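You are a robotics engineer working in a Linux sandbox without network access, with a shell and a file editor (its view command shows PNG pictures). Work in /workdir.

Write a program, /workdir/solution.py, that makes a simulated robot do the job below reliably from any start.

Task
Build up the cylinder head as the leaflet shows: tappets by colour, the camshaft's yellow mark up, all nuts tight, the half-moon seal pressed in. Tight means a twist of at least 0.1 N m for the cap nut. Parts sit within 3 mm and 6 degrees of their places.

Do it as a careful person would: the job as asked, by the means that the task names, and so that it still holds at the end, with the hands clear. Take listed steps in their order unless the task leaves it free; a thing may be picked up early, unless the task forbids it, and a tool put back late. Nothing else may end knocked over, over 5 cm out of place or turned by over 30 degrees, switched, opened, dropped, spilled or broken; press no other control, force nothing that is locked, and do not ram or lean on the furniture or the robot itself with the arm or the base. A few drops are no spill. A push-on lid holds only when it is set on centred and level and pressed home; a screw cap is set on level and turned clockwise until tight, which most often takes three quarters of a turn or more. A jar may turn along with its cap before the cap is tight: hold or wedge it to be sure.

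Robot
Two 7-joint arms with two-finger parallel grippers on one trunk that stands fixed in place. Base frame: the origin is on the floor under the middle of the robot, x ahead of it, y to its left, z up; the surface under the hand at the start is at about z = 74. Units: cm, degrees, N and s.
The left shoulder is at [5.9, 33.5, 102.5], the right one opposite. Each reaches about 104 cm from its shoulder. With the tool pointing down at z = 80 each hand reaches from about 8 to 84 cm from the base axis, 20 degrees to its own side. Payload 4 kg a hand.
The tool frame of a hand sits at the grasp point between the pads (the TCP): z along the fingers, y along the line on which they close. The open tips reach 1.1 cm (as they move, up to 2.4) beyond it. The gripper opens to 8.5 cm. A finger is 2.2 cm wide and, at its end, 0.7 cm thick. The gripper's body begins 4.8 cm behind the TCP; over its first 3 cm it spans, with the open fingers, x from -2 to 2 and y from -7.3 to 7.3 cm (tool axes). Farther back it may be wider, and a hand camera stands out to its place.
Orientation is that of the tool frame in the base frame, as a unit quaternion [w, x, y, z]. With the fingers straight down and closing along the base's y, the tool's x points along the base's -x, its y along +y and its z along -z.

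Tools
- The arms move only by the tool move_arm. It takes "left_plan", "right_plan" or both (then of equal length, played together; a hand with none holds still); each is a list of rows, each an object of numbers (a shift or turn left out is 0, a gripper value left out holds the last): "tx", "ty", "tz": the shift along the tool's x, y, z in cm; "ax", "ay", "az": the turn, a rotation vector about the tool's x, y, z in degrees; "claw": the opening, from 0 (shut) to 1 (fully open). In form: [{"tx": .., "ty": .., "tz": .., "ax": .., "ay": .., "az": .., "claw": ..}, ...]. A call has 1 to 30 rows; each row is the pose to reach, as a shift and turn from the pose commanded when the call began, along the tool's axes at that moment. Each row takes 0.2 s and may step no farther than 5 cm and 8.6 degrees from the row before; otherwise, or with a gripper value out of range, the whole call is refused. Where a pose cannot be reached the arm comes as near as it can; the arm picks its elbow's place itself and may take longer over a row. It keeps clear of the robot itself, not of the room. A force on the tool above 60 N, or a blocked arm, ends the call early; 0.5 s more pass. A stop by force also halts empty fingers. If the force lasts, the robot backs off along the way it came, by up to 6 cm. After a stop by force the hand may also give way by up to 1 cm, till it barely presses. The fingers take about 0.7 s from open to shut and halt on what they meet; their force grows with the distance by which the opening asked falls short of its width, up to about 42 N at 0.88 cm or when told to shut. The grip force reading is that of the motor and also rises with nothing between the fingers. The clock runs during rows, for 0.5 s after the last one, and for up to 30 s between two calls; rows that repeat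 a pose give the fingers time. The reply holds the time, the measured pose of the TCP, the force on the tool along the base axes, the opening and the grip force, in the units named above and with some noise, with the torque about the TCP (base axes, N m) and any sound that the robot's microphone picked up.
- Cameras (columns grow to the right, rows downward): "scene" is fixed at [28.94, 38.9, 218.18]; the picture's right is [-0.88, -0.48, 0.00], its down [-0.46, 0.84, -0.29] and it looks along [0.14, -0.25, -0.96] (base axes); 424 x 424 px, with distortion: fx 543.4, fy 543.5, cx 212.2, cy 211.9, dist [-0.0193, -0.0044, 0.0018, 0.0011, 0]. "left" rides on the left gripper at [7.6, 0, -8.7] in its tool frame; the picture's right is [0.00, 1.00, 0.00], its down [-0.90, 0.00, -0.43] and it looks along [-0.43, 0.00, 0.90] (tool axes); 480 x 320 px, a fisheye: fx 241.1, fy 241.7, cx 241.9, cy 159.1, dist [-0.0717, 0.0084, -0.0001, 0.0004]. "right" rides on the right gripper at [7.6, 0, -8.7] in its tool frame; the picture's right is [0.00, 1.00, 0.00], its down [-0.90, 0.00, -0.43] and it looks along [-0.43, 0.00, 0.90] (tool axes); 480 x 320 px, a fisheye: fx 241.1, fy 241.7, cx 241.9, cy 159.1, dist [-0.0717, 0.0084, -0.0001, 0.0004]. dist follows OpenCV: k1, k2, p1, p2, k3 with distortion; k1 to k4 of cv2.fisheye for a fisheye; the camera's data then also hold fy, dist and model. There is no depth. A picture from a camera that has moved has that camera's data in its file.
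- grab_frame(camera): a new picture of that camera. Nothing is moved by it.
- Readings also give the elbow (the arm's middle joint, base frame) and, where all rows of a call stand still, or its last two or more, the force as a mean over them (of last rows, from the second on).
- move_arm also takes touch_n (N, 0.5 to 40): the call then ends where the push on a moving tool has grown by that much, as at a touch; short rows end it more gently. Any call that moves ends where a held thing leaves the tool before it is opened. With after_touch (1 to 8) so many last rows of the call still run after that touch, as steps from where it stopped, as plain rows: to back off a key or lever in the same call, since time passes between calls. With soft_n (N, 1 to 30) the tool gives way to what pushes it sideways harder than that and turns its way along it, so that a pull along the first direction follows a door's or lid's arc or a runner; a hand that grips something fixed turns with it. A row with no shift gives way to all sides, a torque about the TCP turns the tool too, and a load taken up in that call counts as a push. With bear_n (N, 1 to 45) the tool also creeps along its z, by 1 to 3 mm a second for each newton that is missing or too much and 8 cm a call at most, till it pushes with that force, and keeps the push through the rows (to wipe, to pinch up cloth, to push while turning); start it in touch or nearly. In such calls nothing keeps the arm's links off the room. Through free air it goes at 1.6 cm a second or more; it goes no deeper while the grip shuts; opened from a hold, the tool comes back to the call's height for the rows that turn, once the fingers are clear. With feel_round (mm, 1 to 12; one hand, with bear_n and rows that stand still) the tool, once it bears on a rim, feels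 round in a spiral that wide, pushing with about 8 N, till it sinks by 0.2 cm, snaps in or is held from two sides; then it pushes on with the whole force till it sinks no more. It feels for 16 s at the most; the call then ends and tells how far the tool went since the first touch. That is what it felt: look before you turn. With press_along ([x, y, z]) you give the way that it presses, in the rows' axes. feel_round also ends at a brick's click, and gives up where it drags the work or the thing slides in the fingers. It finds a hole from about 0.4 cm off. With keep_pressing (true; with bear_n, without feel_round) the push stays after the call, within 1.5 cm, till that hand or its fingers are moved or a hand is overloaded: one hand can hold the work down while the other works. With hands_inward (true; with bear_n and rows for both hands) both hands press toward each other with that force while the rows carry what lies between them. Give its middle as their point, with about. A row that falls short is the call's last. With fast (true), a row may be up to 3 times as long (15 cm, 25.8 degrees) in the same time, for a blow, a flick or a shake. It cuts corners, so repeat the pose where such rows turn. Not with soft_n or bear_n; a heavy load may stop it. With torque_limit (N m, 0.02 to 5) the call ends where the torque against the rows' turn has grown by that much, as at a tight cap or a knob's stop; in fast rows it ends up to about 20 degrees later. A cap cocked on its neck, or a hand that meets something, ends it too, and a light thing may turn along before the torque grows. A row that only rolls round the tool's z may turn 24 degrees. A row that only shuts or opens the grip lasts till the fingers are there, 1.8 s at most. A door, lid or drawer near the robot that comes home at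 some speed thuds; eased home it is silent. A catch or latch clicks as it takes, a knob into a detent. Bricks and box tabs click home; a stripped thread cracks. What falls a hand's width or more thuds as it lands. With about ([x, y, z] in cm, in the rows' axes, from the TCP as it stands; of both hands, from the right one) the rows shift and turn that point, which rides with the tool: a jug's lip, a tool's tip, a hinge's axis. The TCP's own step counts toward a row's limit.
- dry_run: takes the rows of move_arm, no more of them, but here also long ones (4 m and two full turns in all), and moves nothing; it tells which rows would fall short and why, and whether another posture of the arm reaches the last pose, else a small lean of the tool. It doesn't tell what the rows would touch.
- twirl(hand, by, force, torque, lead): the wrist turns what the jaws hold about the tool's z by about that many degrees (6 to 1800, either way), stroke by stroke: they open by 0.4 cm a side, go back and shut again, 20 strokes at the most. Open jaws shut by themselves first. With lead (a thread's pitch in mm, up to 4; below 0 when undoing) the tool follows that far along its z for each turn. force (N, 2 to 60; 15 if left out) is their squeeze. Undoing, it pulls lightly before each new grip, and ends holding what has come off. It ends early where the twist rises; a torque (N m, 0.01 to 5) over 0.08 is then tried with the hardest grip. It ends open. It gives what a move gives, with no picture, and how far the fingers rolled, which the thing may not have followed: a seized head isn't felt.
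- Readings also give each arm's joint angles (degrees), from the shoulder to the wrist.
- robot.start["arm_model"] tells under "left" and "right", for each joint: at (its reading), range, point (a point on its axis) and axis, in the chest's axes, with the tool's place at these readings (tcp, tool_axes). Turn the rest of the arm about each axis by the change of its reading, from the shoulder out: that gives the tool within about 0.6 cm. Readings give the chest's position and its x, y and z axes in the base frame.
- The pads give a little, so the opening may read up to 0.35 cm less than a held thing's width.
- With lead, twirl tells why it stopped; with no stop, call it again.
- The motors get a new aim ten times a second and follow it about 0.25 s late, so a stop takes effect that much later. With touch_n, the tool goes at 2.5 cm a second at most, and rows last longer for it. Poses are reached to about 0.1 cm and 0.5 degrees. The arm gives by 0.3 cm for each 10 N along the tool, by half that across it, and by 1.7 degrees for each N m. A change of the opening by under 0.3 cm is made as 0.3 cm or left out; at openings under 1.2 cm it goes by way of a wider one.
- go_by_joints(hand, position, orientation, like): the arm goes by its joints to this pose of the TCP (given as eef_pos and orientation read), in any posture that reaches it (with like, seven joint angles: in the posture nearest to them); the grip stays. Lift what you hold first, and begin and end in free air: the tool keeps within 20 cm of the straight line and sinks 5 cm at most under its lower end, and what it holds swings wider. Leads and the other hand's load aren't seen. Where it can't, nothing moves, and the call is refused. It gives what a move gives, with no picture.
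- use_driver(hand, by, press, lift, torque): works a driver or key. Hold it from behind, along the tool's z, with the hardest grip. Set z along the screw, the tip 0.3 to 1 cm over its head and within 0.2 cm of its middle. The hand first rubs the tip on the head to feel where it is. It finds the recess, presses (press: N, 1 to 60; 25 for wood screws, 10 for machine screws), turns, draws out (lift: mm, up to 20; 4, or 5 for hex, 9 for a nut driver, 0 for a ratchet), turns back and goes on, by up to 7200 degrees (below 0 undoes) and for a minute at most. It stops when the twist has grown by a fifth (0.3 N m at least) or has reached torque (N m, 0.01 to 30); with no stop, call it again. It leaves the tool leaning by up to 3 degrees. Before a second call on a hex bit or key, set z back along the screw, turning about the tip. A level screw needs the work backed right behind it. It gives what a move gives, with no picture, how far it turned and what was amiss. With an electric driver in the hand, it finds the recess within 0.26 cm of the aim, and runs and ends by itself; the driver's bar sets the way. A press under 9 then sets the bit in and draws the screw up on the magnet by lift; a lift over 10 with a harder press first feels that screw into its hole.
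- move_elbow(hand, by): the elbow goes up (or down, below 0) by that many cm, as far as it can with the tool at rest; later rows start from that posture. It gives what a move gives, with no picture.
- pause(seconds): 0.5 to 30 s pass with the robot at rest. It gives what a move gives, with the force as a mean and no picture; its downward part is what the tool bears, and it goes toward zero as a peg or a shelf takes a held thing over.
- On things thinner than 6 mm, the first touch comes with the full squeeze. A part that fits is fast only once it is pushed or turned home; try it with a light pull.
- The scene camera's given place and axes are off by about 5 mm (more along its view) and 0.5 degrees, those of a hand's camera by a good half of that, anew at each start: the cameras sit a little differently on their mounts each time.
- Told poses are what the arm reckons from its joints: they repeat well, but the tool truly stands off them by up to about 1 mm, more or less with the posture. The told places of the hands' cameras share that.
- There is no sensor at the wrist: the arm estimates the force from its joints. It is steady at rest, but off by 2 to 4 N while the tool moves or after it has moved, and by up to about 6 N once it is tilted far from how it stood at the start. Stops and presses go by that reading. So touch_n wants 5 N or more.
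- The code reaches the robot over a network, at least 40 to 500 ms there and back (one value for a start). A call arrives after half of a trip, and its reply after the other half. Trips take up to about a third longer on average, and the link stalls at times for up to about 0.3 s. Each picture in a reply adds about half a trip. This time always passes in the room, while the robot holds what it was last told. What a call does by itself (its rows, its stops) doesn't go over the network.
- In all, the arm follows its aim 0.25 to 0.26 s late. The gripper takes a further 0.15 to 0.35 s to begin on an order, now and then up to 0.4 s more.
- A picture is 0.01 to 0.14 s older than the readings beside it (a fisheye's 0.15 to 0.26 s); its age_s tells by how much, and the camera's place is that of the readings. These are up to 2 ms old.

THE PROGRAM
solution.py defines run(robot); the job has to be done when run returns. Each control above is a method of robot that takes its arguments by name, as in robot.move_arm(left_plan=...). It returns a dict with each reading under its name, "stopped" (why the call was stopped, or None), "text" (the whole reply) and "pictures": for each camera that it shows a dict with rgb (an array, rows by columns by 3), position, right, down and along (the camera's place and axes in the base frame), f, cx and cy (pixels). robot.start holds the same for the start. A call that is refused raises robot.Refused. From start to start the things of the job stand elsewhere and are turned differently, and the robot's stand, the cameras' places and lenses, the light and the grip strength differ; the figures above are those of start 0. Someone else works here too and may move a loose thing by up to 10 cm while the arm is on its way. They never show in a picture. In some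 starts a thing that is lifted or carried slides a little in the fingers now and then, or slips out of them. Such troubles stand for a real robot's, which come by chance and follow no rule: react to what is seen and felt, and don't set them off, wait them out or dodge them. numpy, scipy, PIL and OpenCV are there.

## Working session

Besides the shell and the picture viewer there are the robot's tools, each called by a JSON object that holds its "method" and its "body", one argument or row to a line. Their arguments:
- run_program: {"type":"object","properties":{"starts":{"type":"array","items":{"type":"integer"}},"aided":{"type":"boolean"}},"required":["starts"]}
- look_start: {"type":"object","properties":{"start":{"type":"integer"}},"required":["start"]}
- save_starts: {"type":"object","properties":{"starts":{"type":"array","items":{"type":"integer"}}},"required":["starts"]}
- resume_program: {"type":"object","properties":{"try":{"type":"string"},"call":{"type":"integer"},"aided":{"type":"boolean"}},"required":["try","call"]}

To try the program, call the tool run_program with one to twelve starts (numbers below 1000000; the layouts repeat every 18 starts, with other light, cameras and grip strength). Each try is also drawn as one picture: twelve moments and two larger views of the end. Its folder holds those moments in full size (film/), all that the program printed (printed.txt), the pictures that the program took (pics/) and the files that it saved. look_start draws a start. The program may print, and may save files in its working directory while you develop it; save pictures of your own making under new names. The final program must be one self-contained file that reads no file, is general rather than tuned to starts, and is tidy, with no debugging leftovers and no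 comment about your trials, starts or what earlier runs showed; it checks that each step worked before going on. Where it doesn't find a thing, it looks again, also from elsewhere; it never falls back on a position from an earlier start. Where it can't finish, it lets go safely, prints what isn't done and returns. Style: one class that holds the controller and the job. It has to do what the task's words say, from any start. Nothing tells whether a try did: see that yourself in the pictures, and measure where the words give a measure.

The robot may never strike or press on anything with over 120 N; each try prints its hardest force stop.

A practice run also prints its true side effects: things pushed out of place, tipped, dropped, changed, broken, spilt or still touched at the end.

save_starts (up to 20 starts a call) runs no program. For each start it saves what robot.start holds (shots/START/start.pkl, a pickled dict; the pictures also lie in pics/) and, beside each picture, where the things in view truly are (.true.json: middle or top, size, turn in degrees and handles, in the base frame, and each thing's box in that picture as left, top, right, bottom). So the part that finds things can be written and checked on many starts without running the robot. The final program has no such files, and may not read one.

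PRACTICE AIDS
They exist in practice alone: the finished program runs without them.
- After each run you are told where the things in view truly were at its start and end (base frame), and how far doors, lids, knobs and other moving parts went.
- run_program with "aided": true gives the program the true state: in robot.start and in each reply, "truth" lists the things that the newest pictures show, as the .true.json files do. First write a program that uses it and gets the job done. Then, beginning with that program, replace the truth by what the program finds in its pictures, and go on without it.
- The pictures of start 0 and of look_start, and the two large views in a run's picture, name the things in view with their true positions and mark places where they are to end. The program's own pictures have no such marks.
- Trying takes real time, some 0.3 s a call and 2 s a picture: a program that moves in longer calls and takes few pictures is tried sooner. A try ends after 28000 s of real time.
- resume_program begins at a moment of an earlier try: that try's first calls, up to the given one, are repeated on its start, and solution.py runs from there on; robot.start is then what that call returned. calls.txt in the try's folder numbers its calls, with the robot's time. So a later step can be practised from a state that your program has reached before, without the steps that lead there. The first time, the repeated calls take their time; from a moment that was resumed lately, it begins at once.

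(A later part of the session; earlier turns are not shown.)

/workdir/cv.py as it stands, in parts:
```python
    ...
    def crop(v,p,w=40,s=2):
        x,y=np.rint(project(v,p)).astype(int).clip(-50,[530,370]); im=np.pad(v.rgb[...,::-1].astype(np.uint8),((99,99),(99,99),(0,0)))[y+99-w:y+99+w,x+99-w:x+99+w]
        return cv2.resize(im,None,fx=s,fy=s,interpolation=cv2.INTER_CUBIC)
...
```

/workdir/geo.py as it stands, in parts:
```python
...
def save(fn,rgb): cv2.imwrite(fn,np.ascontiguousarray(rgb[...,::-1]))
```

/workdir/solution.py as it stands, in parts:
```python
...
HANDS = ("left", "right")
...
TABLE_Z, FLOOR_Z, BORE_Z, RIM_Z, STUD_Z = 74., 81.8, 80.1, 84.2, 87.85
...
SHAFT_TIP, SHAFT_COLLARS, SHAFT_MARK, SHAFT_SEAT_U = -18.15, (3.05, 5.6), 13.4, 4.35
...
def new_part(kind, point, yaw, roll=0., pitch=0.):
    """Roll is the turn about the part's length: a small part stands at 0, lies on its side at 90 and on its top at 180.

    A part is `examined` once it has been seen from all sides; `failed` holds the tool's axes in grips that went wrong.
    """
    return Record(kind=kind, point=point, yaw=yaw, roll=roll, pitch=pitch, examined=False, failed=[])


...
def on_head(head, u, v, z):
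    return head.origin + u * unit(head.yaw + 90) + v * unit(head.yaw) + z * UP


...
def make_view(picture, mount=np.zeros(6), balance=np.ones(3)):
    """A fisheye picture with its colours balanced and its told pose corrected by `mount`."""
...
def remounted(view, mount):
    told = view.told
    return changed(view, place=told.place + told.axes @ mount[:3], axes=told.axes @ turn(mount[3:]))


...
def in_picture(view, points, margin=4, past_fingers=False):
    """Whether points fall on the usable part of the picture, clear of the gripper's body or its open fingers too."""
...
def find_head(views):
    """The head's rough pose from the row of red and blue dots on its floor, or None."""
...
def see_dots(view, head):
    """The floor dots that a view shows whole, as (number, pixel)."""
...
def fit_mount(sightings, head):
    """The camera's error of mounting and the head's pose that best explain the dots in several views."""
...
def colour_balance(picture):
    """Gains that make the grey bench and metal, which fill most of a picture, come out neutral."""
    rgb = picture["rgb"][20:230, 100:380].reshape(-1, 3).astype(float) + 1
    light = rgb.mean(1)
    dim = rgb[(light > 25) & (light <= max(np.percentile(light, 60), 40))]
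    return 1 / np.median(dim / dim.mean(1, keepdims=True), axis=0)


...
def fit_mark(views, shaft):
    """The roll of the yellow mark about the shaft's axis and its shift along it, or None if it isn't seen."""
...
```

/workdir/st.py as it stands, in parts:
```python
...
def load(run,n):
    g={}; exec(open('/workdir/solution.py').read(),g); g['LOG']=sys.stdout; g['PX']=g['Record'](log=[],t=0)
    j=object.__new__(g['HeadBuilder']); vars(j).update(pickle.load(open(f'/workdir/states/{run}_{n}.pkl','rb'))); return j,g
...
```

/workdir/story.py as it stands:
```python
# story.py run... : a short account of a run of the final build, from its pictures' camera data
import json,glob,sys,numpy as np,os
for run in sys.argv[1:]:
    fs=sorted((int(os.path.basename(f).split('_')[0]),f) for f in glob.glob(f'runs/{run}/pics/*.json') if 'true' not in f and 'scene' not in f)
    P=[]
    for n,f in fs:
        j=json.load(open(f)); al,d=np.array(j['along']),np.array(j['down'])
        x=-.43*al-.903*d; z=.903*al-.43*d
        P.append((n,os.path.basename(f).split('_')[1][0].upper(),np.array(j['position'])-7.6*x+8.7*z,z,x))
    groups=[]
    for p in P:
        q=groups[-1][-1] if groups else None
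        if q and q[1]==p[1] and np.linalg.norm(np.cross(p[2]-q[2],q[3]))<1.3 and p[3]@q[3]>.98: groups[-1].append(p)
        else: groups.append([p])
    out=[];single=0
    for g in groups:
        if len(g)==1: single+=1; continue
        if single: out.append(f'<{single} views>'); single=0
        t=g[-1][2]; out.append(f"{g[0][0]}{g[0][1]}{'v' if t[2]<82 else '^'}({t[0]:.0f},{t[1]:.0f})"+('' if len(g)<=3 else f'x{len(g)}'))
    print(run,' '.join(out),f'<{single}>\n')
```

View /workdir/v/ends.png

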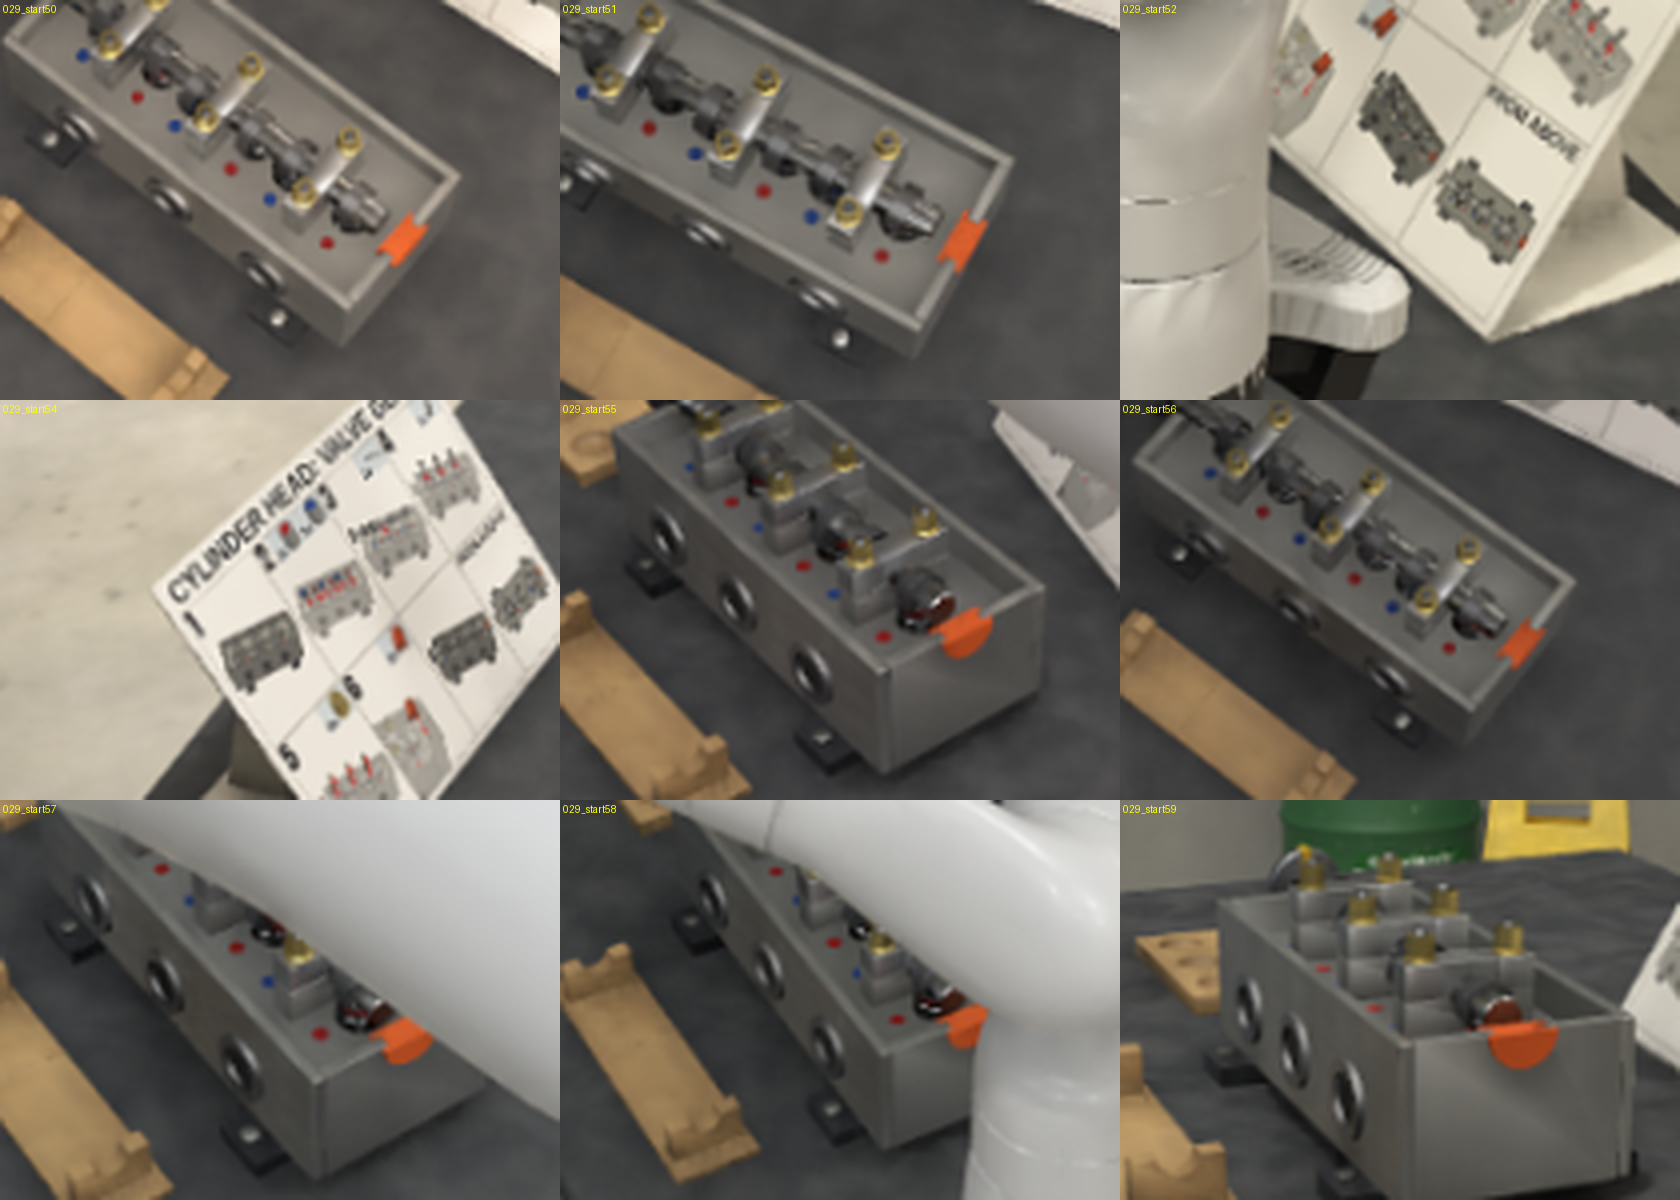

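```bash
cd /workdir; cat > mark.py <<'E'
# mark.py run... : the roll of the yellow mark in the last pictures of a run that show it
import json,glob,sys,os,numpy as np
from PIL import Image
exec(open('solution.py').read())
for run in sys.argv[1:]:
    fs=sorted((int(os.path.basename(f).split('_')[0]),f) for f in glob.glob(f'runs/{run}/pics/*.json') if 'true' not in f and 'scene' not in f)
    def pic(f): return dict(json.load(open(f)),rgb=np.array(Image.open(f[:-4]+'png').convert('RGB')))
    hand=lambda f:'left' if 'left' in f else 'right'
    first={hand(f):pic(f) for n,f in fs if n==0}; bal={h:colour_balance(first[h]) for h in HANDS}
    V=[(n,hand(f),make_view(pic(f),balance=bal[hand(f)])) for n,f in fs]
    head=find_head([v for n,h,v in V[:2]]) or find_head([v for n,h,v in V[:5]]); M={}
    for h in HANDS: M[h]=fit_mount([(v,see_dots(v,head)) for n,c,v in V[2:27] if c==h],head)
    out=[]
    for n,h,v in V[27:]:
        m,H,e=M[h]; v=remounted(v,m); shaft=new_part('camshaft',on_head(H,SHAFT_SEAT_U,0,RIM_Z),H.yaw+90); top=on_head(H,SHAFT_SEAT_U+SHAFT_MARK,0,RIM_Z+2.4)
        if in_picture(v,top[None],15,True)[0] and np.linalg.norm(top-v.place)<27:
            k=fit_mark([v],shaft)
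            if k and k.score>.15: out.append('%d:%.1f'%(n,k.roll))
    print(run,'last',V[-1][0],'| first',out[:1],'... last',out[-6:],flush=True)
E
python3 mark.py 029_start{50,51,52,54,55,56,57,58,59}
```

```text
029_start50 last 805 | first ['281:34.5'] ... last ['630:-1.5', '656:-1.5', '685:-1.5', '689:-1.5', '751:-107.0', '755:-104.0']
029_start51 last 857 | first ['119:31.5'] ... last ['444:-108.0', '493:0.0', '497:0.0', '504:0.5', '744:-0.5', '748:0.0']
029_start52 last 865 | first ['259:30.5'] ... last ['659:1.5', '663:0.5', '710:0.0', '714:0.5', '798:0.5', '802:-114.5']
029_start54 last 750 | first ['279:32.5'] ... last ['523:-2.5', '529:-2.5', '669:-2.5', '673:-2.5', '717:-1.5', '721:-2.0']
029_start55 last 703 | first ['140:72.5'] ... last ['591:1.5', '595:2.0', '622:0.0', '626:0.0', '671:1.0', '675:-114.0']
029_start56 last 863 | first ['272:36.0'] ... last ['596:1.0', '602:1.5', '723:1.0', '727:1.0', '831:0.5', '835:0.5']
029_start57 last 749 | first ['120:21.0'] ... last ['458:-1.0', '462:-1.0', '468:-1.0', '607:0.0', '654:-1.0', '658:-1.0']
029_start58 last 867 | first ['185:69.5'] ... last ['771:3.0', '775:2.5', '802:1.0', '806:1.5', '833:1.5', '837:-115.5']
029_start59 last 745 | first ['282:90.0'] ... last ['523:-1.5', '529:-2.0', '667:-1.0', '671:-2.0', '713:-1.5', '717:-1.5']
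```

{"method": "run_program", "body": {
  "starts": [89,251,60,61,62,63,64,65,66,67]
}}

```text
start 89: the program ran to its end; ended at 2480 s after 743 calls; force stops 0; side effects: none; picture: runs/031_start89/film.png
truly, at the start (base frame, cm): inlet tappet middle [71.4, 31.8, 76.1], turned -99.0 degrees; exhaust tappet middle [58.1, 36.6, 75.3], turned 76.0 degrees; inlet tappet middle [64.2, 27.3, 76.1], turned -99.0 degrees; exhaust tappet middle [70.5, 47.0, 75.3], turned 23.0 degrees; inlet tappet middle [77.2, 17.8, 75.3], turned 104.0 degrees; exhaust tappet middle [65.1, 33.0, 76.1], turned -94.0 degrees; camshaft middle [47.6, 4.9, 77.4], turned -99.0 degrees; bearing cap middle [76.3, -5.0, 75.0], turned 64.0 degrees; bearing cap middle [68.0, -19.5, 75.0], turned -124.0 degrees; bearing cap middle [74.3, -32.1, 75.0], turned -125.0 degrees; cap nut middle [54.0, -20.7, 74.7], turned -123.0 degrees; cap nut middle [48.7, -16.8, 74.7], turned 133.0 degrees; cap nut middle [60.7, -20.8, 74.7], turned -111.0 degrees; cap nut middle [38.5, -16.7, 74.7], turned -133.0 degrees; cap nut middle [62.8, -29.8, 74.7], turned 41.0 degrees; cap nut middle [40.8, -24.3, 74.7], turned -13.0 degrees
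truly, at the end (base frame, cm): inlet tappet middle [62.2, -5.9, 81.4], turned -92.0 degrees; inlet tappet middle [64.9, 11.4, 81.4], turned -179.0 degrees; exhaust tappet middle [64.1, 6.3, 81.4], turned -89.0 degrees; inlet tappet middle [63.5, 2.8, 81.4], turned 16.0 degrees; camshaft middle [63.5, 2.3, 84.2], turned -99.0 degrees; bearing cap middle [63.1, 0.2, 85.2], turned 81.0 degrees; bearing cap middle [64.5, 8.9, 85.2], turned 81.0 degrees; bearing cap middle [61.7, -8.4, 85.2], turned -99.0 degrees; cap nut middle [62.0, 9.3, 86.9], turned 122.0 degrees; cap nut middle [65.6, -0.2, 86.9], turned -131.0 degrees; cap nut middle [67.0, 8.5, 86.9], turned 56.0 degrees; cap nut middle [64.2, -8.9, 86.9], turned -14.0 degrees

start 251: the program ran to its end; ended at 2288 s after 712 calls; force stops 0; side effects: none; picture: runs/031_start251/film.png
truly, at the start (base frame, cm): inlet tappet middle [71.4, 31.8, 76.1], turned -99.0 degrees; exhaust tappet middle [58.1, 36.6, 75.3], turned 76.0 degrees; inlet tappet middle [64.2, 27.3, 76.1], turned -99.0 degrees; exhaust tappet middle [70.5, 47.0, 75.3], turned 23.0 degrees; inlet tappet middle [77.2, 17.8, 75.3], turned 104.0 degrees; exhaust tappet middle [65.1, 33.0, 76.1], turned -94.0 degrees; camshaft middle [47.6, 4.9, 77.4], turned -99.0 degrees; bearing cap middle [76.3, -5.0, 75.0], turned 64.0 degrees; bearing cap middle [68.0, -19.5, 75.0], turned -124.0 degrees; bearing cap middle [74.3, -32.1, 75.0], turned -125.0 degrees; cap nut middle [54.0, -20.7, 74.7], turned -123.0 degrees; cap nut middle [48.7, -16.8, 74.7], turned 133.0 degrees; cap nut middle [60.7, -20.8, 74.7], turned -111.0 degrees; cap nut middle [38.5, -16.7, 74.7], turned -133.0 degrees; cap nut middle [62.8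, -29.8, 74.7], turned 41.0 degrees; cap nut middle [40.8, -24.3, 74.7], turned -13.0 degrees
truly, at the end (base frame, cm): inlet tappet middle [62.1, -5.9, 81.4], turned -82.0 degrees; exhaust tappet middle [61.3, -11.1, 81.4], turned 78.0 degrees; inlet tappet middle [64.9, 11.4, 81.4], turned 163.0 degrees; exhaust tappet middle [64.1, 6.3, 81.4], turned -94.0 degrees; inlet tappet middle [63.5, 2.8, 81.4], turned 76.0 degrees; camshaft middle [63.4, 2.3, 84.2], turned -99.0 degrees; bearing cap middle [63.0, 0.1, 85.2], turned 81.0 degrees; bearing cap middle [64.5, 8.9, 85.2], turned 81.0 degrees; bearing cap middle [61.7, -8.5, 85.2], turned -99.0 degrees; cap nut middle [59.2, -8.1, 86.9], turned 160.0 degrees; cap nut middle [67.0, 8.5, 86.9], turned 112.0 degrees; cap nut middle [60.6, 0.6, 86.9], turned -13.0 degrees; cap nut middle [62.0, 9.3, 86.9], turned -118.0 degrees; cap nut middle [64.2, -8.9, 86.9], turned 47.0 degrees; cap nut middle [65.6, -0.2, 86.9], turned -8.0 degrees; half-moon seal middle [60.6, -15.2, 83.2], turned -99.0 degrees

start 60: the program ran to its end; ended at 2840 s after 1085 calls; force stops 0; side effects: none; picture: runs/031_start60/film.png
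truly, at the start (base frame, cm): inlet tappet middle [52.8, 24.3, 76.1], turned -85.0 degrees; exhaust tappet middle [35.6, 24.1, 75.3], turned -86.0 degrees; inlet tappet middle [47.0, 18.2, 76.1], turned -85.0 degrees; exhaust tappet middle [52.3, 29.8, 76.1], turned -85.0 degrees; inlet tappet middle [40.8, 13.2, 75.3], turned -110.0 degrees; exhaust tappet middle [46.5, 23.7, 76.1], turned -85.0 degrees; camshaft middle [36.5, -7.6, 77.4], turned -85.0 degrees; bearing cap middle [69.1, -38.9, 75.0], turned 89.0 degrees; bearing cap middle [66.0, -31.6, 75.0], turned -174.0 degrees; bearing cap middle [63.9, -21.7, 75.0], turned -4.0 degrees; cap nut middle [56.1, -26.6, 74.7], turned -90.0 degrees; cap nut middle [52.1, -29.7, 74.7], turned 131.0 degrees; cap nut middle [56.3, -31.2, 74.7], turned -63.0 degrees; cap nut middle [43.9, -33.3, 74.7], turned -50.0 degrees; cap nut middle [47.3, -41.0, 74.7], turned 78.0 degrees; cap nut middle [49.8, -34.5, 74.7], turned 171.0 degrees
truly, at the end (base frame, cm): exhaust tappet middle [53.6, -19.7, 81.4], turned -56.0 degrees; exhaust tappet middle [52.1, -2.2, 81.4], turned -129.0 degrees; inlet tappet middle [53.2, -14.6, 81.4], turned -155.0 degrees; exhaust tappet middle [52.8, -11.0, 81.4], turned -119.0 degrees; camshaft middle [52.4, -6.2, 84.2], turned -85.0 degrees; bearing cap middle [53.4, -17.2, 85.2], turned -85.0 degrees; bearing cap middle [52.6, -8.4, 85.2], turned -84.0 degrees; bearing cap middle [51.8, 0.4, 85.2], turned -84.0 degrees; cap nut middle [54.3, 0.6, 86.9], turned -69.0 degrees; cap nut middle [49.3, 0.2, 86.9], turned -119.0 degrees; cap nut middle [55.1, -8.1, 86.9], turned 42.0 degrees; cap nut middle [50.9, -17.4, 86.9], turned -25.0 degrees; cap nut middle [55.9, -16.9, 86.9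], turned 97.0 degrees; cap nut middle [50.1, -8.6, 86.9], turned 167.0 degrees; half-moon seal middle [54.0, -23.9, 83.2], turned -85.0 degrees

start 61: the program ran to its end; ended at 2099 s after 598 calls; force stops 0; side effects: none; picture: runs/031_start61/film.png
truly, at the start (base frame, cm): inlet tappet middle [49.3, 41.8, 76.1], turned -87.0 degrees; exhaust tappet middle [32.1, 50.5, 75.3], turned -92.0 degrees; inlet tappet middle [43.2, 35.9, 76.1], turned -87.0 degrees; exhaust tappet middle [55.3, 54.2, 75.3], turned 118.0 degrees; inlet tappet middle [49.6, 36.3, 76.1], turned -87.0 degrees; exhaust tappet middle [42.9, 41.7, 76.1], turned -89.0 degrees; camshaft middle [31.6, 10.5, 77.4], turned -87.0 degrees; bearing cap middle [71.5, -25.6, 75.0], turned -104.0 degrees; bearing cap middle [66.2, -7.7, 75.0], turned -155.0 degrees; bearing cap middle [31.9, -18.7, 75.0], turned 156.0 degrees; cap nut middle [35.4, -11.9, 74.7], turned -25.0 degrees; cap nut middle [46.9, -9.6, 74.7], turned -64.0 degrees; cap nut middle [48.2, -16.5, 74.7], turned 115.0 degrees; cap nut middle [51.5, -22.6, 74.7], turned -100.0 degrees; cap nut middle [43.6, -21.9, 74.7], turned -97.0 degrees; cap nut middle [36.5, -26.9, 74.7], turned 132.0 degrees
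truly, at the end (base frame, cm): inlet tappet middle [47.1, 20.5, 81.4], turned 173.0 degrees; exhaust tappet middle [48.2, -2.2, 81.4], turned 145.0 degrees; inlet tappet middle [48.0, 3.0, 81.4], turned -134.0 degrees; exhaust tappet middle [47.4, 15.3, 81.4], turned 5.0 degrees; inlet tappet middle [47.5, 11.7, 81.4], turned -128.0 degrees; exhaust tappet middle [47.8, 6.5, 81.4], turned 176.0 degrees; camshaft middle [47.6, 11.4, 84.2], turned -87.0 degrees; bearing cap middle [47.7, 9.2, 85.2], turned -87.0 degrees; bearing cap middle [48.1, 0.3, 85.2], turned -87.0 degrees; bearing cap middle [47.3, 17.9, 85.2], turned 93.0 degrees; cap nut middle [44.8, 17.8, 86.9], turned -44.0 degrees; cap nut middle [45.6, 0.2, 86.9], turned 124.0 degrees; cap nut middle [45.2, 9.0, 86.9], turned -49.0 degrees; cap nut middle [50.2, 9.3, 86.9], turned -59.0 degrees; cap nut middle [50.6, 0.5, 86.9], turned 112.0 degrees; half-moon seal middle [48.5, -6.4, 83.2], turned 92.0 degrees

start 62: the program ran to its end; ended at 2267 s after 810 calls; force stops 0; side effects: none; picture: runs/031_start62/film.png
truly, at the start (base frame, cm): inlet tappet middle [52.4, 46.4, 76.1], turned -77.0 degrees; exhaust tappet middle [29.2, 43.8, 75.3], turned 27.0 degrees; inlet tappet middle [53.9, 32.0, 75.3], turned 70.0 degrees; exhaust tappet middle [51.2, 51.7, 76.1], turned -77.0 degrees; inlet tappet middle [62.8, 43.7, 75.3], turned 38.0 degrees; exhaust tappet middle [46.4, 45.1, 76.1], turned -56.0 degrees; camshaft middle [40.2, 12.6, 77.4], turned -77.0 degrees; bearing cap middle [59.5, -36.0, 75.0], turned -1.0 degrees; bearing cap middle [65.1, -10.1, 75.0], turned -35.0 degrees; bearing cap middle [42.1, -14.7, 75.0], turned 125.0 degrees; cap nut middle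 [67.9, -3.4, 74.7], turned 3.0 degrees; cap nut middle [49.8, -12.5, 74.7], turned -69.0 degrees; cap nut middle [48.1, -8.5, 74.7], turned -107.0 degrees; cap nut middle [57.2, -13.0, 74.7], turned -30.0 degrees; cap nut middle [79.1, -20.5, 74.7], turned -33.0 degrees; cap nut middle [56.3, -5.7, 74.7], turned -115.0 degrees
truly, at the end (base frame, cm): inlet tappet middle [53.8, 25.1, 81.4], turned 155.0 degrees; exhaust tappet middle [56.9, 11.4, 81.4], turned -84.0 degrees; inlet tappet middle [57.7, 7.9, 81.4], turned -62.0 degrees; exhaust tappet middle [58.8, 2.8, 81.4], turned 179.0 degrees; inlet tappet middle [55.7, 16.5, 81.4], turned -56.0 degrees; exhaust tappet middle [55.0, 20.0, 81.4], turned -158.0 degrees; camshaft middle [55.8, 16.1, 84.2], turned -77.0 degrees; bearing cap middle [54.4, 22.6, 85.2], turned -78.0 degrees; bearing cap middle [58.2, 5.3, 85.2], turned 103.0 degrees; bearing cap middle [56.3, 14.0, 85.2], turned 103.0 degrees; cap nut middle [55.8, 4.8, 86.9], turned 60.0 degrees; cap nut middle [58.7, 14.5, 86.9], turned -56.0 degrees; cap nut middle [56.8, 23.1, 86.9], turned -56.0 degrees; cap nut middle [52.0, 22.0, 86.9], turned 10.0 degrees; cap nut middle [60.6, 5.9, 86.9], turned -10.0 degrees; cap nut middle [53.9, 13.4, 86.9], turned -61.0 degrees

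start 63: the program ran to its end; ended at 1986 s after 622 calls; force stops 0; side effects: none; picture: runs/031_start63/film.png
truly, at the start (base frame, cm): inlet tappet middle [64.7, 16.8, 76.1], turned -100.0 degrees; exhaust tappet middle [49.6, 22.6, 75.3], turned 104.0 degrees; inlet tappet middle [57.4, 12.5, 76.1], turned -100.0 degrees; exhaust tappet middle [65.7, 22.2, 76.1], turned -100.0 degrees; inlet tappet middle [63.7, 11.4, 76.1], turned -100.0 degrees; exhaust tappet middle [58.5, 18.0, 76.1], turned -104.0 degrees; camshaft middle [40.5, -9.6, 77.4], turned -100.0 degrees; bearing cap middle [67.9, -24.8, 75.0], turned 163.0 degrees; bearing cap middle [38.4, -39.5, 75.0], turned 84.0 degrees; bearing cap middle [63.0, -42.4, 75.0], turned 11.0 degrees; cap nut middle [55.2, -33.3, 74.7], turned -69.0 degrees; cap nut middle [45.7, -31.8, 74.7], turned 1.0 degrees; cap nut middle [42.3, -35.9, 74.7], turned 88.0 degrees; cap nut middle [50.9, -36.7, 74.7], turned -31.0 degrees; cap nut middle [49.3, -41.8, 74.7], turned -102.0 degrees; cap nut middle [45.3, -42.7, 74.7], turned 152.0 degrees
truly, at the end (base frame, cm): inlet tappet middle [57.8, -3.3, 81.4], turned 170.0 degrees; exhaust tappet middle [53.8, -25.8, 81.4], turned 131.0 degrees; inlet tappet middle [54.7, -20.7, 81.4], turned -58.0 degrees; exhaust tappet middle [56.9, -8.5, 81.4], turned 129.0 degrees; inlet tappet middle [56.3, -12.0, 81.4], turned -142.0 degrees; exhaust tappet middle [55.3, -17.1, 81.4], turned -74.0 degrees; camshaft middle [56.2, -12.5, 84.2], turned -100.0 degrees; bearing cap middle [57.4, -6.0, 85.2], turned -100.0 degrees; bearing cap middle [55.9, -14.6, 85.2], turned -100.0 degrees; bearing cap middle [54.3, -23.3, 85.2], turned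 80.0 degrees; cap nut middle [59.8, -6.4, 86.9], turned 43.0 degrees; cap nut middle [54.9, -5.5, 86.9], turned 172.0 degrees; cap nut middle [56.7, -23.7, 86.9], turned 87.0 degrees; cap nut middle [53.4, -14.2, 86.9], turned -142.0 degrees; cap nut middle [58.3, -15.0, 86.9], turned -75.0 degrees; cap nut middle [51.8, -22.8, 86.9], turned 157.0 degrees

start 64: the program ran to its end; ended at 2235 s after 735 calls; force stops 0; side effects: none; picture: runs/031_start64/film.png
truly, at the start (base frame, cm): inlet tappet middle [79.2, 34.3, 75.3], turned -13.0 degrees; exhaust tappet middle [67.8, 40.8, 76.1], turned -101.0 degrees; inlet tappet middle [65.7, 30.1, 76.1], turned -101.0 degrees; exhaust tappet middle [91.8, 37.4, 75.3], turned -168.0 degrees; inlet tappet middle [79.9, 24.0, 75.3], turned -44.0 degrees; exhaust tappet middle [66.7, 35.5, 76.1], turned -101.0 degrees; camshaft middle [48.2, 8.3, 77.4], turned -101.0 degrees; bearing cap middle [44.8, -12.5, 75.0], turned 71.0 degrees; bearing cap middle [64.5, -24.4, 75.0], turned -2.0 degrees; bearing cap middle [46.0, -42.4, 75.0], turned 126.0 degrees; cap nut middle [55.5, -18.5, 74.7], turned -79.0 degrees; cap nut middle [51.9, -16.3, 74.7], turned 177.0 degrees; cap nut middle [57.5, -22.7, 74.7], turned 72.0 degrees; cap nut middle [47.3, -19.1, 74.7], turned -103.0 degrees; cap nut middle [60.8, -17.0, 74.7], turned -58.0 degrees; cap nut middle [41.5, -26.3, 74.7], turned -117.0 degrees
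truly, at the end (base frame, cm): inlet tappet middle [65.7, 14.1, 81.4], turned -111.0 degrees; inlet tappet middle [64.0, 5.5, 81.4], turned 117.0 degrees; inlet tappet middle [62.2, -3.1, 81.4], turned -135.0 degrees; exhaust tappet middle [64.7, 9.0, 81.4], turned 153.0 degrees; camshaft middle [63.9, 5.1, 84.2], turned -101.0 degrees; bearing cap middle [63.5, 3.0, 85.2], turned 79.0 degrees; bearing cap middle [61.7, -5.7, 85.2], turned 78.0 degrees; bearing cap middle [65.3, 11.6, 85.2], turned 79.0 degrees; cap nut middle [59.3, -5.2, 86.9], turned 44.0 degrees; cap nut middle [62.7, 12.1, 86.9], turned 124.0 degrees; cap nut middle [67.6, 11.1, 86.9], turned 117.0 degrees; cap nut middle [64.2, -6.2, 86.9], turned -131.0 degrees; cap nut middle [61.0, 3.5, 86.9], turned -10.0 degrees; cap nut middle [65.9, 2.5, 86.9], turned -123.0 degrees; half-moon seal middle [60.4, -12.3, 83.2], turned -102.0 degrees

start 65: the program ran to its end; ended at 2222 s after 715 calls; force stops 0; side effects: none; picture: runs/031_start65/film.png
truly, at the start (base frame, cm): inlet tappet middle [68.1, 14.0, 76.1], turned -98.0 degrees; exhaust tappet middle [44.1, 18.4, 75.3], turned -165.0 degrees; inlet tappet middle [51.4, 0.9, 75.3], turned -58.0 degrees; exhaust tappet middle [68.9, 19.4, 76.1], turned -98.0 degrees; inlet tappet middle [83.9, -2.8, 75.3], turned 32.0 degrees; exhaust tappet middle [61.8, 14.6, 76.1], turned -96.0 degrees; camshaft middle [38.9, -23.6, 75.9], turned -89.0 degrees; bearing cap middle [69.6, -16.0, 75.0], turned -4.0 degrees; bearing cap middle [37.5, -48.3, 75.0], turned 4.0 degrees; bearing cap middle [58.6, -63.4, 75.0], turned 153.0 degrees; cap nut middle [64.9, -37.5, 74.7], turned 78.0 degrees; cap nut middle [57.4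, -38.2, 74.7], turned -51.0 degrees; cap nut middle [50.7, -40.6, 74.7], turned -1.0 degrees; cap nut middle [61.4, -43.1, 74.7], turned -83.0 degrees; cap nut middle [50.2, -48.7, 74.7], turned 71.0 degrees; cap nut middle [45.4, -53.5, 74.7], turned 104.0 degrees
truly, at the end (base frame, cm): inlet tappet middle [60.7, -15.2, 81.4], turned -35.0 degrees; exhaust tappet middle [58.8, -29.1, 81.4], turned -135.0 degrees; inlet tappet middle [59.5, -23.9, 81.4], turned 24.0 degrees; inlet tappet middle [62.0, -6.5, 81.4], turned -173.0 degrees; exhaust tappet middle [60.0, -20.3, 81.4], turned -58.0 degrees; camshaft middle [60.7, -15.7, 84.2], turned -98.0 degrees; bearing cap middle [61.6, -9.1, 85.2], turned 82.0 degrees; bearing cap middle [60.4, -17.8, 85.2], turned 83.0 degrees; bearing cap middle [59.1, -26.5, 85.2], turned -98.0 degrees; cap nut middle [64.1, -9.4, 86.9], turned 167.0 degrees; cap nut middle [59.1, -8.7, 86.9], turned 39.0 degrees; cap nut middle [62.8, -18.1, 86.9], turned 30.0 degrees; cap nut middle [57.9, -17.4, 86.9], turned -79.0 degrees; cap nut middle [56.6, -26.1, 86.9], turned 92.0 degrees; cap nut middle [61.6, -26.8, 86.9], turned 143.0 degrees; half-moon seal middle [58.1, -33.2, 83.2], turned 81.0 degrees

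start 66: the program ran to its end; ended at 2456 s after 896 calls; force stops 0; side effects: none; picture: runs/031_start66/film.png
truly, at the start (base frame, cm): inlet tappet middle [67.2, 32.7, 75.3], turned -40.0 degrees; exhaust tappet middle [47.7, 40.2, 76.1], turned -95.0 degrees; inlet tappet middle [53.3, 20.7, 75.3], turned 17.0 degrees; exhaust tappet middle [54.0, 39.7, 76.1], turned -95.0 degrees; inlet tappet middle [64.3, 13.9, 75.3], turned 45.0 degrees; exhaust tappet middle [47.2, 34.7, 76.1], turned -95.0 degrees; camshaft middle [25.8, 7.7, 75.9], turned -92.0 degrees; bearing cap middle [58.4, -3.6, 75.0], turned 173.0 degrees; bearing cap middle [27.4, -33.9, 75.0], turned 62.0 degrees; bearing cap middle [30.8, -14.9, 75.0], turned 61.0 degrees; cap nut middle [46.8, -19.0, 74.7], turned -143.0 degrees; cap nut middle [51.9, -18.9, 74.7], turned -146.0 degrees; cap nut middle [43.7, -26.8, 74.7], turned -20.0 degrees; cap nut middle [41.0, -21.3, 74.7], turned 180.0 degrees; cap nut middle [41.1, -17.7, 74.7], turned 178.0 degrees; cap nut middle [24.7, -22.2, 74.7], turned 147.0 degrees
truly, at the end (base frame, cm): inlet tappet middle [47.3, -4.1, 81.4], turned -137.0 degrees; inlet tappet middle [48.7, 13.4, 81.4], turned -166.0 degrees; exhaust tappet middle [48.3, 8.2, 81.4], turned 168.0 degrees; camshaft middle [48.0, 4.2, 84.2], turned -95.0 degrees; bearing cap middle [48.6, 10.8, 85.2], turned 85.0 degrees; bearing cap middle [47.8, 2.1, 85.2], turned 85.0 degrees; bearing cap middle [47.1, -6.7, 85.2], turned 85.0 degrees; cap nut middle [50.3, 1.9, 86.9], turned -126.0 degrees; cap nut middle [45.3, 2.3, 86.9], turned -52.0 degrees; cap nut middle [44.6, -6.5, 86.9], turned -2.0 degrees; cap nut middle [49.6, -6.9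, 86.9], turned -73.0 degrees; cap nut middle [46.0, 11.0, 86.9], turned -46.0 degrees; cap nut middle [51.0, 10.6, 86.9], turned -117.0 degrees; half-moon seal middle [46.5, -13.5, 83.2], turned -94.0 degrees

start 67: the program ran to its end; ended at 1967 s after 631 calls; force stops 0; side effects: none; picture: runs/031_start67/film.png
truly, at the start (base frame, cm): inlet tappet middle [69.4, 25.9, 75.3], turned 123.0 degrees; exhaust tappet middle [44.0, 33.3, 75.3], turned -46.0 degrees; inlet tappet middle [54.5, 21.1, 76.1], turned -95.0 degrees; exhaust tappet middle [65.7, 42.4, 75.3], turned -143.0 degrees; inlet tappet middle [60.9, 20.6, 76.1], turned -95.0 degrees; exhaust tappet middle [54.9, 26.6, 76.1], turned -95.0 degrees; camshaft middle [39.8, -2.6, 77.4], turned -95.0 degrees; bearing cap middle [70.9, -12.3, 75.0], turned 142.0 degrees; bearing cap middle [71.1, -42.5, 75.0], turned 18.0 degrees; bearing cap middle [37.1, -43.4, 75.0], turned -115.0 degrees; cap nut middle [52.0, -25.9, 74.7], turned 43.0 degrees; cap nut middle [41.6, -24.9, 74.7], turned 179.0 degrees; cap nut middle [59.9, -26.0, 74.7], turned -6.0 degrees; cap nut middle [38.3, -32.2, 74.7], turned 24.0 degrees; cap nut middle [45.1, -27.6, 74.7], turned -71.0 degrees; cap nut middle [55.6, -31.5, 74.7], turned 98.0 degrees
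truly, at the end (base frame, cm): inlet tappet middle [55.1, -12.3, 81.4], turned 30.0 degrees; exhaust tappet middle [54.7, -17.4, 81.4], turned -17.0 degrees; inlet tappet middle [56.4, 5.3, 81.4], turned -175.0 degrees; exhaust tappet middle [55.4, -8.7, 81.4], turned 111.0 degrees; inlet tappet middle [55.8, -3.5, 81.4], turned -171.0 degrees; exhaust tappet middle [56.1, 0.1, 81.4], turned -130.0 degrees; camshaft middle [55.8, -3.9, 84.2], turned -95.0 degrees; bearing cap middle [55.6, -6.1, 85.2], turned -94.0 degrees; bearing cap middle [54.9, -14.9, 85.2], turned 85.0 degrees; bearing cap middle [56.3, 2.7, 85.2], turned -94.0 degrees; cap nut middle [58.1, -6.3, 86.9], turned 104.0 degrees; cap nut middle [53.8, 2.9, 86.9], turned 120.0 degrees; cap nut middle [57.4, -15.0, 86.9], turned 46.0 degrees; cap nut middle [53.1, -5.9, 86.9], turned -65.0 degrees; cap nut middle [52.4, -14.7, 86.9], turned 97.0 degrees; half-moon seal middle [54.4, -21.6, 83.2], turned -95.0 degrees
```

```bash
cd /workdir; cmp solution.py runs/031_start89/solution.py && echo same file; R=$(echo 031_start{89,251,60,61,62,63,64,65,66,67}); for r in $R; do echo "$r printed: $(wc -c < runs/$r/printed.txt) bytes; twirl groups: $(awk '{print $4}' runs/$r/calls.txt | uniq -c | awk '$2=="twirl"{printf "%s ",$1}')"; done; python3 story.py $R; python3 mark.py $R
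```

```text
same file
031_start89 printed: 0 bytes; twirl groups: 4 4 4 4 4 4 
031_start251 printed: 0 bytes; twirl groups: 4 4 4 4 4 4 
031_start60 printed: 0 bytes; twirl groups: 4 4 4 4 4 4 
031_start61 printed: 0 bytes; twirl groups: 4 4 4 4 4 4 
031_start62 printed: 0 bytes; twirl groups: 4 4 4 4 4 4 
031_start63 printed: 0 bytes; twirl groups: 4 4 4 4 4 4 
031_start64 printed: 0 bytes; twirl groups: 4 4 4 4 4 4 
031_start65 printed: 0 bytes; twirl groups: 4 4 4 6 4 4 
031_start66 printed: 0 bytes; twirl groups: 4 4 4 4 4 4 
031_start67 printed: 0 bytes; twirl groups: 4 4 4 4 4 4 
031_start89 <26 views> 105Lv(58,37) 128Rv(45,-21) 142R^(61,-11) 159Lv(71,32) 181Rv(45,-21) 194R^(62,-6) 209Lv(71,47) 223L^(64,6) <7 views> 263Lv(64,28) 272L^(65,12) 286Lv(65,33) 299L^(63,-2) 313Lv(77,18) 332Lv(55,27) 345L^(64,3) <3 views> 370Lv(48,7) 380L^(64,5) <7 views> 416Rv(74,-32) 429R^(62,-8) 447Rv(68,-20) 469Lv(51,21) 481L^(65,9) <6 views> 524Rv(76,-5) <6 views> 561Rv(73,-23) 572R^(63,0) 585Rv(41,-24) 599R^(64,-9) 616Rv(39,-17) 628R^(66,-0) 645Lv(49,-17) 657L^(62,9) 674Rv(63,-30) 694Lv(47,-21) 706L^(67,9) 723Rv(54,-21) 737R^(59,-8) 753Rv(61,-21) 766R^(61,1) 782Rv(69,-41) 794R^(61,-15) <0>

031_start251 <26 views> 104Lv(58,37) 129Rv(43,-19) 142R^(61,-11) 158Lv(71,32) 180Rv(43,-19) 193R^(62,-6) 210Lv(71,47) 223L^(64,6) 237Lv(64,27) 251L^(65,11) 265Lv(65,33) 279L^(63,-2) 293Lv(77,18) 313Lv(55,27) 325L^(64,3) <3 views> 351Lv(48,7) 360L^(64,5) <7 views> 397Rv(74,-32) 410R^(62,-9) 423Rv(68,-20) 446Lv(51,21) 458L^(64,9) <6 views> 499Rv(77,-6) <6 views> 539Rv(73,-23) 549R^(63,0) 566Rv(63,-30) 580R^(64,-9) 598Rv(41,-24) 611R^(65,-0) 629Lv(39,-17) 641L^(62,9) 657Lv(49,-17) 671L^(67,9) 688Rv(54,-21) 700R^(59,-8) 716Rv(61,-21) 729R^(61,1) 745Rv(68,-41) 757R^(61,-15) <0>

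031_start60 <26 views> 103Lv(36,24) 127Rv(37,25) 141R^(54,-20) 157Lv(41,13) <6 views> 194Lv(41,13) 204L^(53,-15) 218Lv(46,24) 231L^(53,-11) 245Lv(47,18) 258L^(52,-6) 272Lv(52,30) 285L^(52,-2) 300Lv(53,24) <12 views> 357Lv(66,21) <6 views> 389Lv(65,22) <6 views> 427Lv(65,24) <6 views> 463Lv(67,31) 472L^(52,3) <3 views> 498Rv(36,-5) <17 views> 566Rv(40,-5) 575R^(52,-4) <3 views> 610L^(49,8) <6 views> 645Rv(69,-39) 658R^(53,-17) 672Rv(66,-32) 684R^(53,-8) 697Rv(64,-22) 716Rv(71,-31) <33 views> 841Lv(38,5) <6 views> 877Lv(35,9) <6 views> 915Lv(35,21) 924L^(52,0) 939Rv(47,-41) 951R^(56,-17) 967Rv(44,-33) 979R^(51,-17) 996Rv(50,-35) 1008R^(50,-9) 1024Rv(56,-31) 1037R^(55,-8) 1052Rv(52,-30) 1064R^(49,0) <1 views> 1085Rv(57,-28) 1100Rv(61,-33) 1112R^(54,1) 1127Rv(43,-45) 1139R^(54,-24) <0>

031_start61 <26 views> 109Lv(32,51) 123L^(48,-2) 139Lv(43,36) 152L^(48,3) 167Lv(43,42) 182L^(48,6) 196Lv(50,36) 209L^(48,12) 224Lv(55,54) 237L^(47,15) 251Lv(49,42) 264L^(47,21) <3 views> 289Lv(32,13) 298L^(48,13) <7 views> 337Rv(66,-8) 349R^(48,0) 363Rv(72,-26) 376R^(48,9) 390Rv(32,-18) 409Rv(37,-37) 421R^(47,18) 435Rv(48,-17) 447R^(46,0) 466Rv(37,-27) 479R^(51,1) 498Rv(52,-23) 511R^(45,9) 528Rv(44,-22) 542R^(50,9) 558Rv(36,-12) 571R^(45,18) <1 views> 591Rv(47,-10) 607Rv(43,-13) 619R^(50,18) 635Rv(58,-28) 647R^(49,-6) <0>

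031_start62 <26 views> 102Lv(63,44) 117L^(56,16) 132Lv(46,45) 147L^(55,20) 161Lv(52,46) 175L^(54,25) 189Lv(51,52) 202L^(59,3) 217Lv(54,33) 239Lv(63,37) 252L^(58,8) 266Lv(29,44) 285Lv(33,47) 298L^(57,11) <3 views> 323Lv(40,15) 333L^(55,18) <7 views> 368Lv(42,-15) 380L^(56,14) 400Rv(59,-36) 421Lv(45,-23) 433L^(54,23) 448Rv(65,-10) 461R^(58,5) 479Lv(50,-13) 492L^(59,14) 509Lv(57,-13) 522L^(52,22) 539Lv(48,-9) 552L^(57,23) 570Rv(68,-3) 584R^(56,5) 600Rv(79,-21) 620Rv(73,-21) 632R^(61,6) <8 views> 679Rv(56,-6) 697Rv(55,-9) 712R^(54,13) 727Rv(62,-27) <6 views> 759Rv(62,-26) 774Rv(65,-33) 790R^(60,-1)x6 831Rv(59,-9) 844R^(60,-1)x4 <0>

031_start63 <26 views> 102Lv(49,23) 125Rv(47,21) 140R^(54,-26) 154Rv(57,13) 168R^(55,-21) 184Lv(58,18) 206Rv(49,17) 219R^(55,-17) 235Lv(64,11) 248L^(56,-12) 262Lv(66,22) 275L^(57,-8) 289Lv(65,17) 301L^(58,-3) <3 views> 328Rv(41,-7) 338R^(57,-10) <7 views> 374Rv(63,-42) 386R^(54,-23) 401Rv(38,-39) 415R^(56,-15) 428Rv(68,-25) 441R^(57,-6) 454Rv(45,-43) 468R^(52,-23) 486Rv(42,-36) 499R^(57,-24) 517Rv(49,-42) 530R^(58,-15) 547Rv(51,-37) 561R^(53,-14) 577Rv(46,-32) 591R^(55,-5) 607Rv(55,-34) 626Rv(55,-39) 638R^(60,-6) 655Rv(35,-57) 667R^(53,-30) <0>

031_start64 <26 views> 104Lv(68,41) 127Rv(39,-19) 142R^(61,-8) 158Lv(66,30) <6 views> 193Lv(66,30) 203L^(64,6) 217Lv(67,35) 230L^(65,9) 244Lv(79,34) 264Lv(71,49) 277L^(66,14) 291Lv(80,24) 310Lv(57,29) 323L^(62,-3) 336Lv(91,37) 356Lv(71,49) 368L^(63,1) <3 views> 393Lv(49,10) 403L^(64,7) <7 views> 440Rv(65,-24) 452R^(62,-6) 467Lv(45,-13) 479L^(64,3) 494Rv(46,-42) 514Lv(39,-19) 526L^(65,12) 541Rv(47,-19) 554R^(64,-6) 572Lv(42,-26) 585L^(66,2) 602Lv(52,-16) 615L^(63,12) 632Rv(58,-23) 652Lv(45,-23) 664L^(68,11) 681Rv(56,-18) 696R^(59,-5) 712Rv(61,-17) 731Rv(61,-21) 743R^(61,3) 759Rv(51,-28) 771R^(60,-12) <0>

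031_start65 <27 views> 104Rv(44,18) 120R^(59,-29) 136Rv(51,1) 150R^(59,-24) 167Lv(62,15) 188Rv(53,15) 203R^(60,-20) 218Lv(68,14) 239Rv(53,13) 252R^(61,-15) 267Lv(69,19) 288Rv(53,15) 301R^(61,-12) 314Rv(83,-3) 334Rv(73,-27) 346R^(62,-7) <3 views> 372Rv(39,-21)x4 394R^(61,-14) <7 views> 429Rv(59,-63) 442R^(59,-27) 456Rv(37,-48) 468R^(60,-18) <6 views> 505Rv(71,-16) <6 views> 543Rv(49,5) 553R^(62,-9) 570Rv(50,-49) 583R^(57,-26) 600Rv(45,-54) 614R^(62,-27) 631Rv(61,-43) 645R^(58,-18) 662Rv(51,-41) 676R^(63,-18) 694Rv(65,-37) 707R^(64,-10) 723Rv(57,-38) 736R^(59,-9) 752Rv(57,-52) 764R^(58,-33) <0>

031_start66 <26 views> 106Lv(54,40) <6 views> 145Lv(54,40) 155L^(47,-9) 170Lv(67,33) 183L^(47,-4) 197Lv(48,40) 211L^(48,-0) 225Lv(64,14) 239L^(48,5) 253Lv(47,35) 266L^(48,8) 281Lv(53,21) 295L^(49,13) <3 views> 321Lv(26,10)x4 343L^(48,6) <7 views> 379Rv(31,-15) 392R^(47,-7) 406Rv(28,-34) 425Rv(35,-47) 437R^(48,2) 451R^(59,-4)x4 <5 views> 488Rv(65,-5) <6 views> 525Lv(63,-5) <6 views> 564Lv(65,19) <6 views> 602Lv(65,19) 612L^(49,11) 627Rv(44,-27) 640R^(45,-6) 659Rv(41,-21) 673R^(50,-7) 689Rv(52,-19) 701R^(45,2) 717Rv(47,-19) <12 views> 777Rv(49,-29) <6 views> 814Rv(49,-29) 823R^(50,2) 840Rv(41,-18) 853R^(46,11) <1 views> 874Rv(25,-22) 889Rv(33,-13) 901R^(51,11) 917Rv(47,-37) 936Rv(51,-37) 949R^(47,-13) <0>

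031_start67 <26 views> 105Lv(44,33) <12 views> 166Rv(43,24) 176R^(55,-17) 192Lv(69,26) 205L^(55,-12) 219Lv(66,42) 232L^(55,-9) 246Lv(61,21) 260L^(56,-3) 274Lv(55,27) 288L^(56,0) 302Lv(55,21) 315L^(56,5) <3 views> 341Rv(40,-0) 351R^(56,-2) <7 views> 386Rv(71,-42) 399R^(55,-15) 413Rv(71,-12) 425R^(56,-6) 439Rv(37,-43) 452R^(56,3) 465Rv(38,-32) 478R^(57,-15) 495Rv(56,-32) 509R^(53,-15) 527Rv(45,-28) 539R^(53,-6) 557Rv(42,-25) 570R^(58,-6) 586Rv(60,-26) 599R^(54,3) <1 views> 620Rv(51,-29)x5 647R^(59,3) 663Rv(55,-56) 675R^(54,-22) <0>

031_start89 last 798 | first ['223:32.5'] ... last ['481:-1.5', '485:-1.5', '492:-1.5', '628:0.5', '657:-0.5', '661:-0.5']
031_start251 last 761 | first ['223:32.5'] ... last ['458:1.0', '462:1.5', '468:0.5', '611:0.5', '641:0.5', '645:0.5']
031_start60 last 1143 | first ['285:29.5'] ... last ['1037:1.0', '1041:1.0', '1064:-0.5', '1068:0.0', '1112:-114.5', '1116:-111.5']
031_start61 last 651 | first ['237:34.5'] ... last ['432:-1.0', '542:0.0', '571:-1.0', '575:-1.0', '619:-0.5', '623:-1.5']
031_start62 last 860 | first ['147:36.0'] ... last ['319:-54.0', '346:0.5', '352:-112.5', '433:0.5', '437:-1.0', '444:-0.5']
031_start63 last 671 | first ['275:29.0'] ... last ['530:-1.0', '534:-1.5', '591:-2.0', '595:-1.5', '638:-115.5', '642:-112.5']
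031_start64 last 781 | first ['203:-31.5'] ... last ['526:1.0', '530:0.0', '536:-0.5', '585:2.0', '615:0.5', '619:0.5']
031_start65 last 768 | first ['406:-0.5'] ... last ['676:0.5', '680:0.5', '707:0.0', '711:-115.0', '736:0.0', '740:0.5']
031_start66 last 953 | first ['266:31.5'] ... last ['616:-0.5', '622:-0.5', '853:0.0', '857:0.0', '901:-0.5', '905:0.0']
031_start67 last 679 | first ['288:34.5'] ... last ['570:-1.0', '574:-1.5', '599:-2.0', '603:-2.5', '647:-1.0', '651:-115.0']
```

```bash
cd /workdir; python3 - <<'E'
import glob
from PIL import Image,ImageDraw
runs=[f'031_start{n}' for n in (89,251,60,61,62,63,64,65,66,67)]
W=Image.new('RGB',(4*480,3*480))
for k,r in enumerate(runs):
    im=Image.open(sorted(glob.glob(f'runs/{r}/film/*'))[-1]).convert('RGB')
    c=im.crop((200,80,440,320)).resize((480,480),Image.LANCZOS); ImageDraw.Draw(c).text((3,3),r,fill='yellow'); W.paste(c,(k%4*480,k//4*480))
W.save('v/ends031.png')
E
```

```text
(no output)
```

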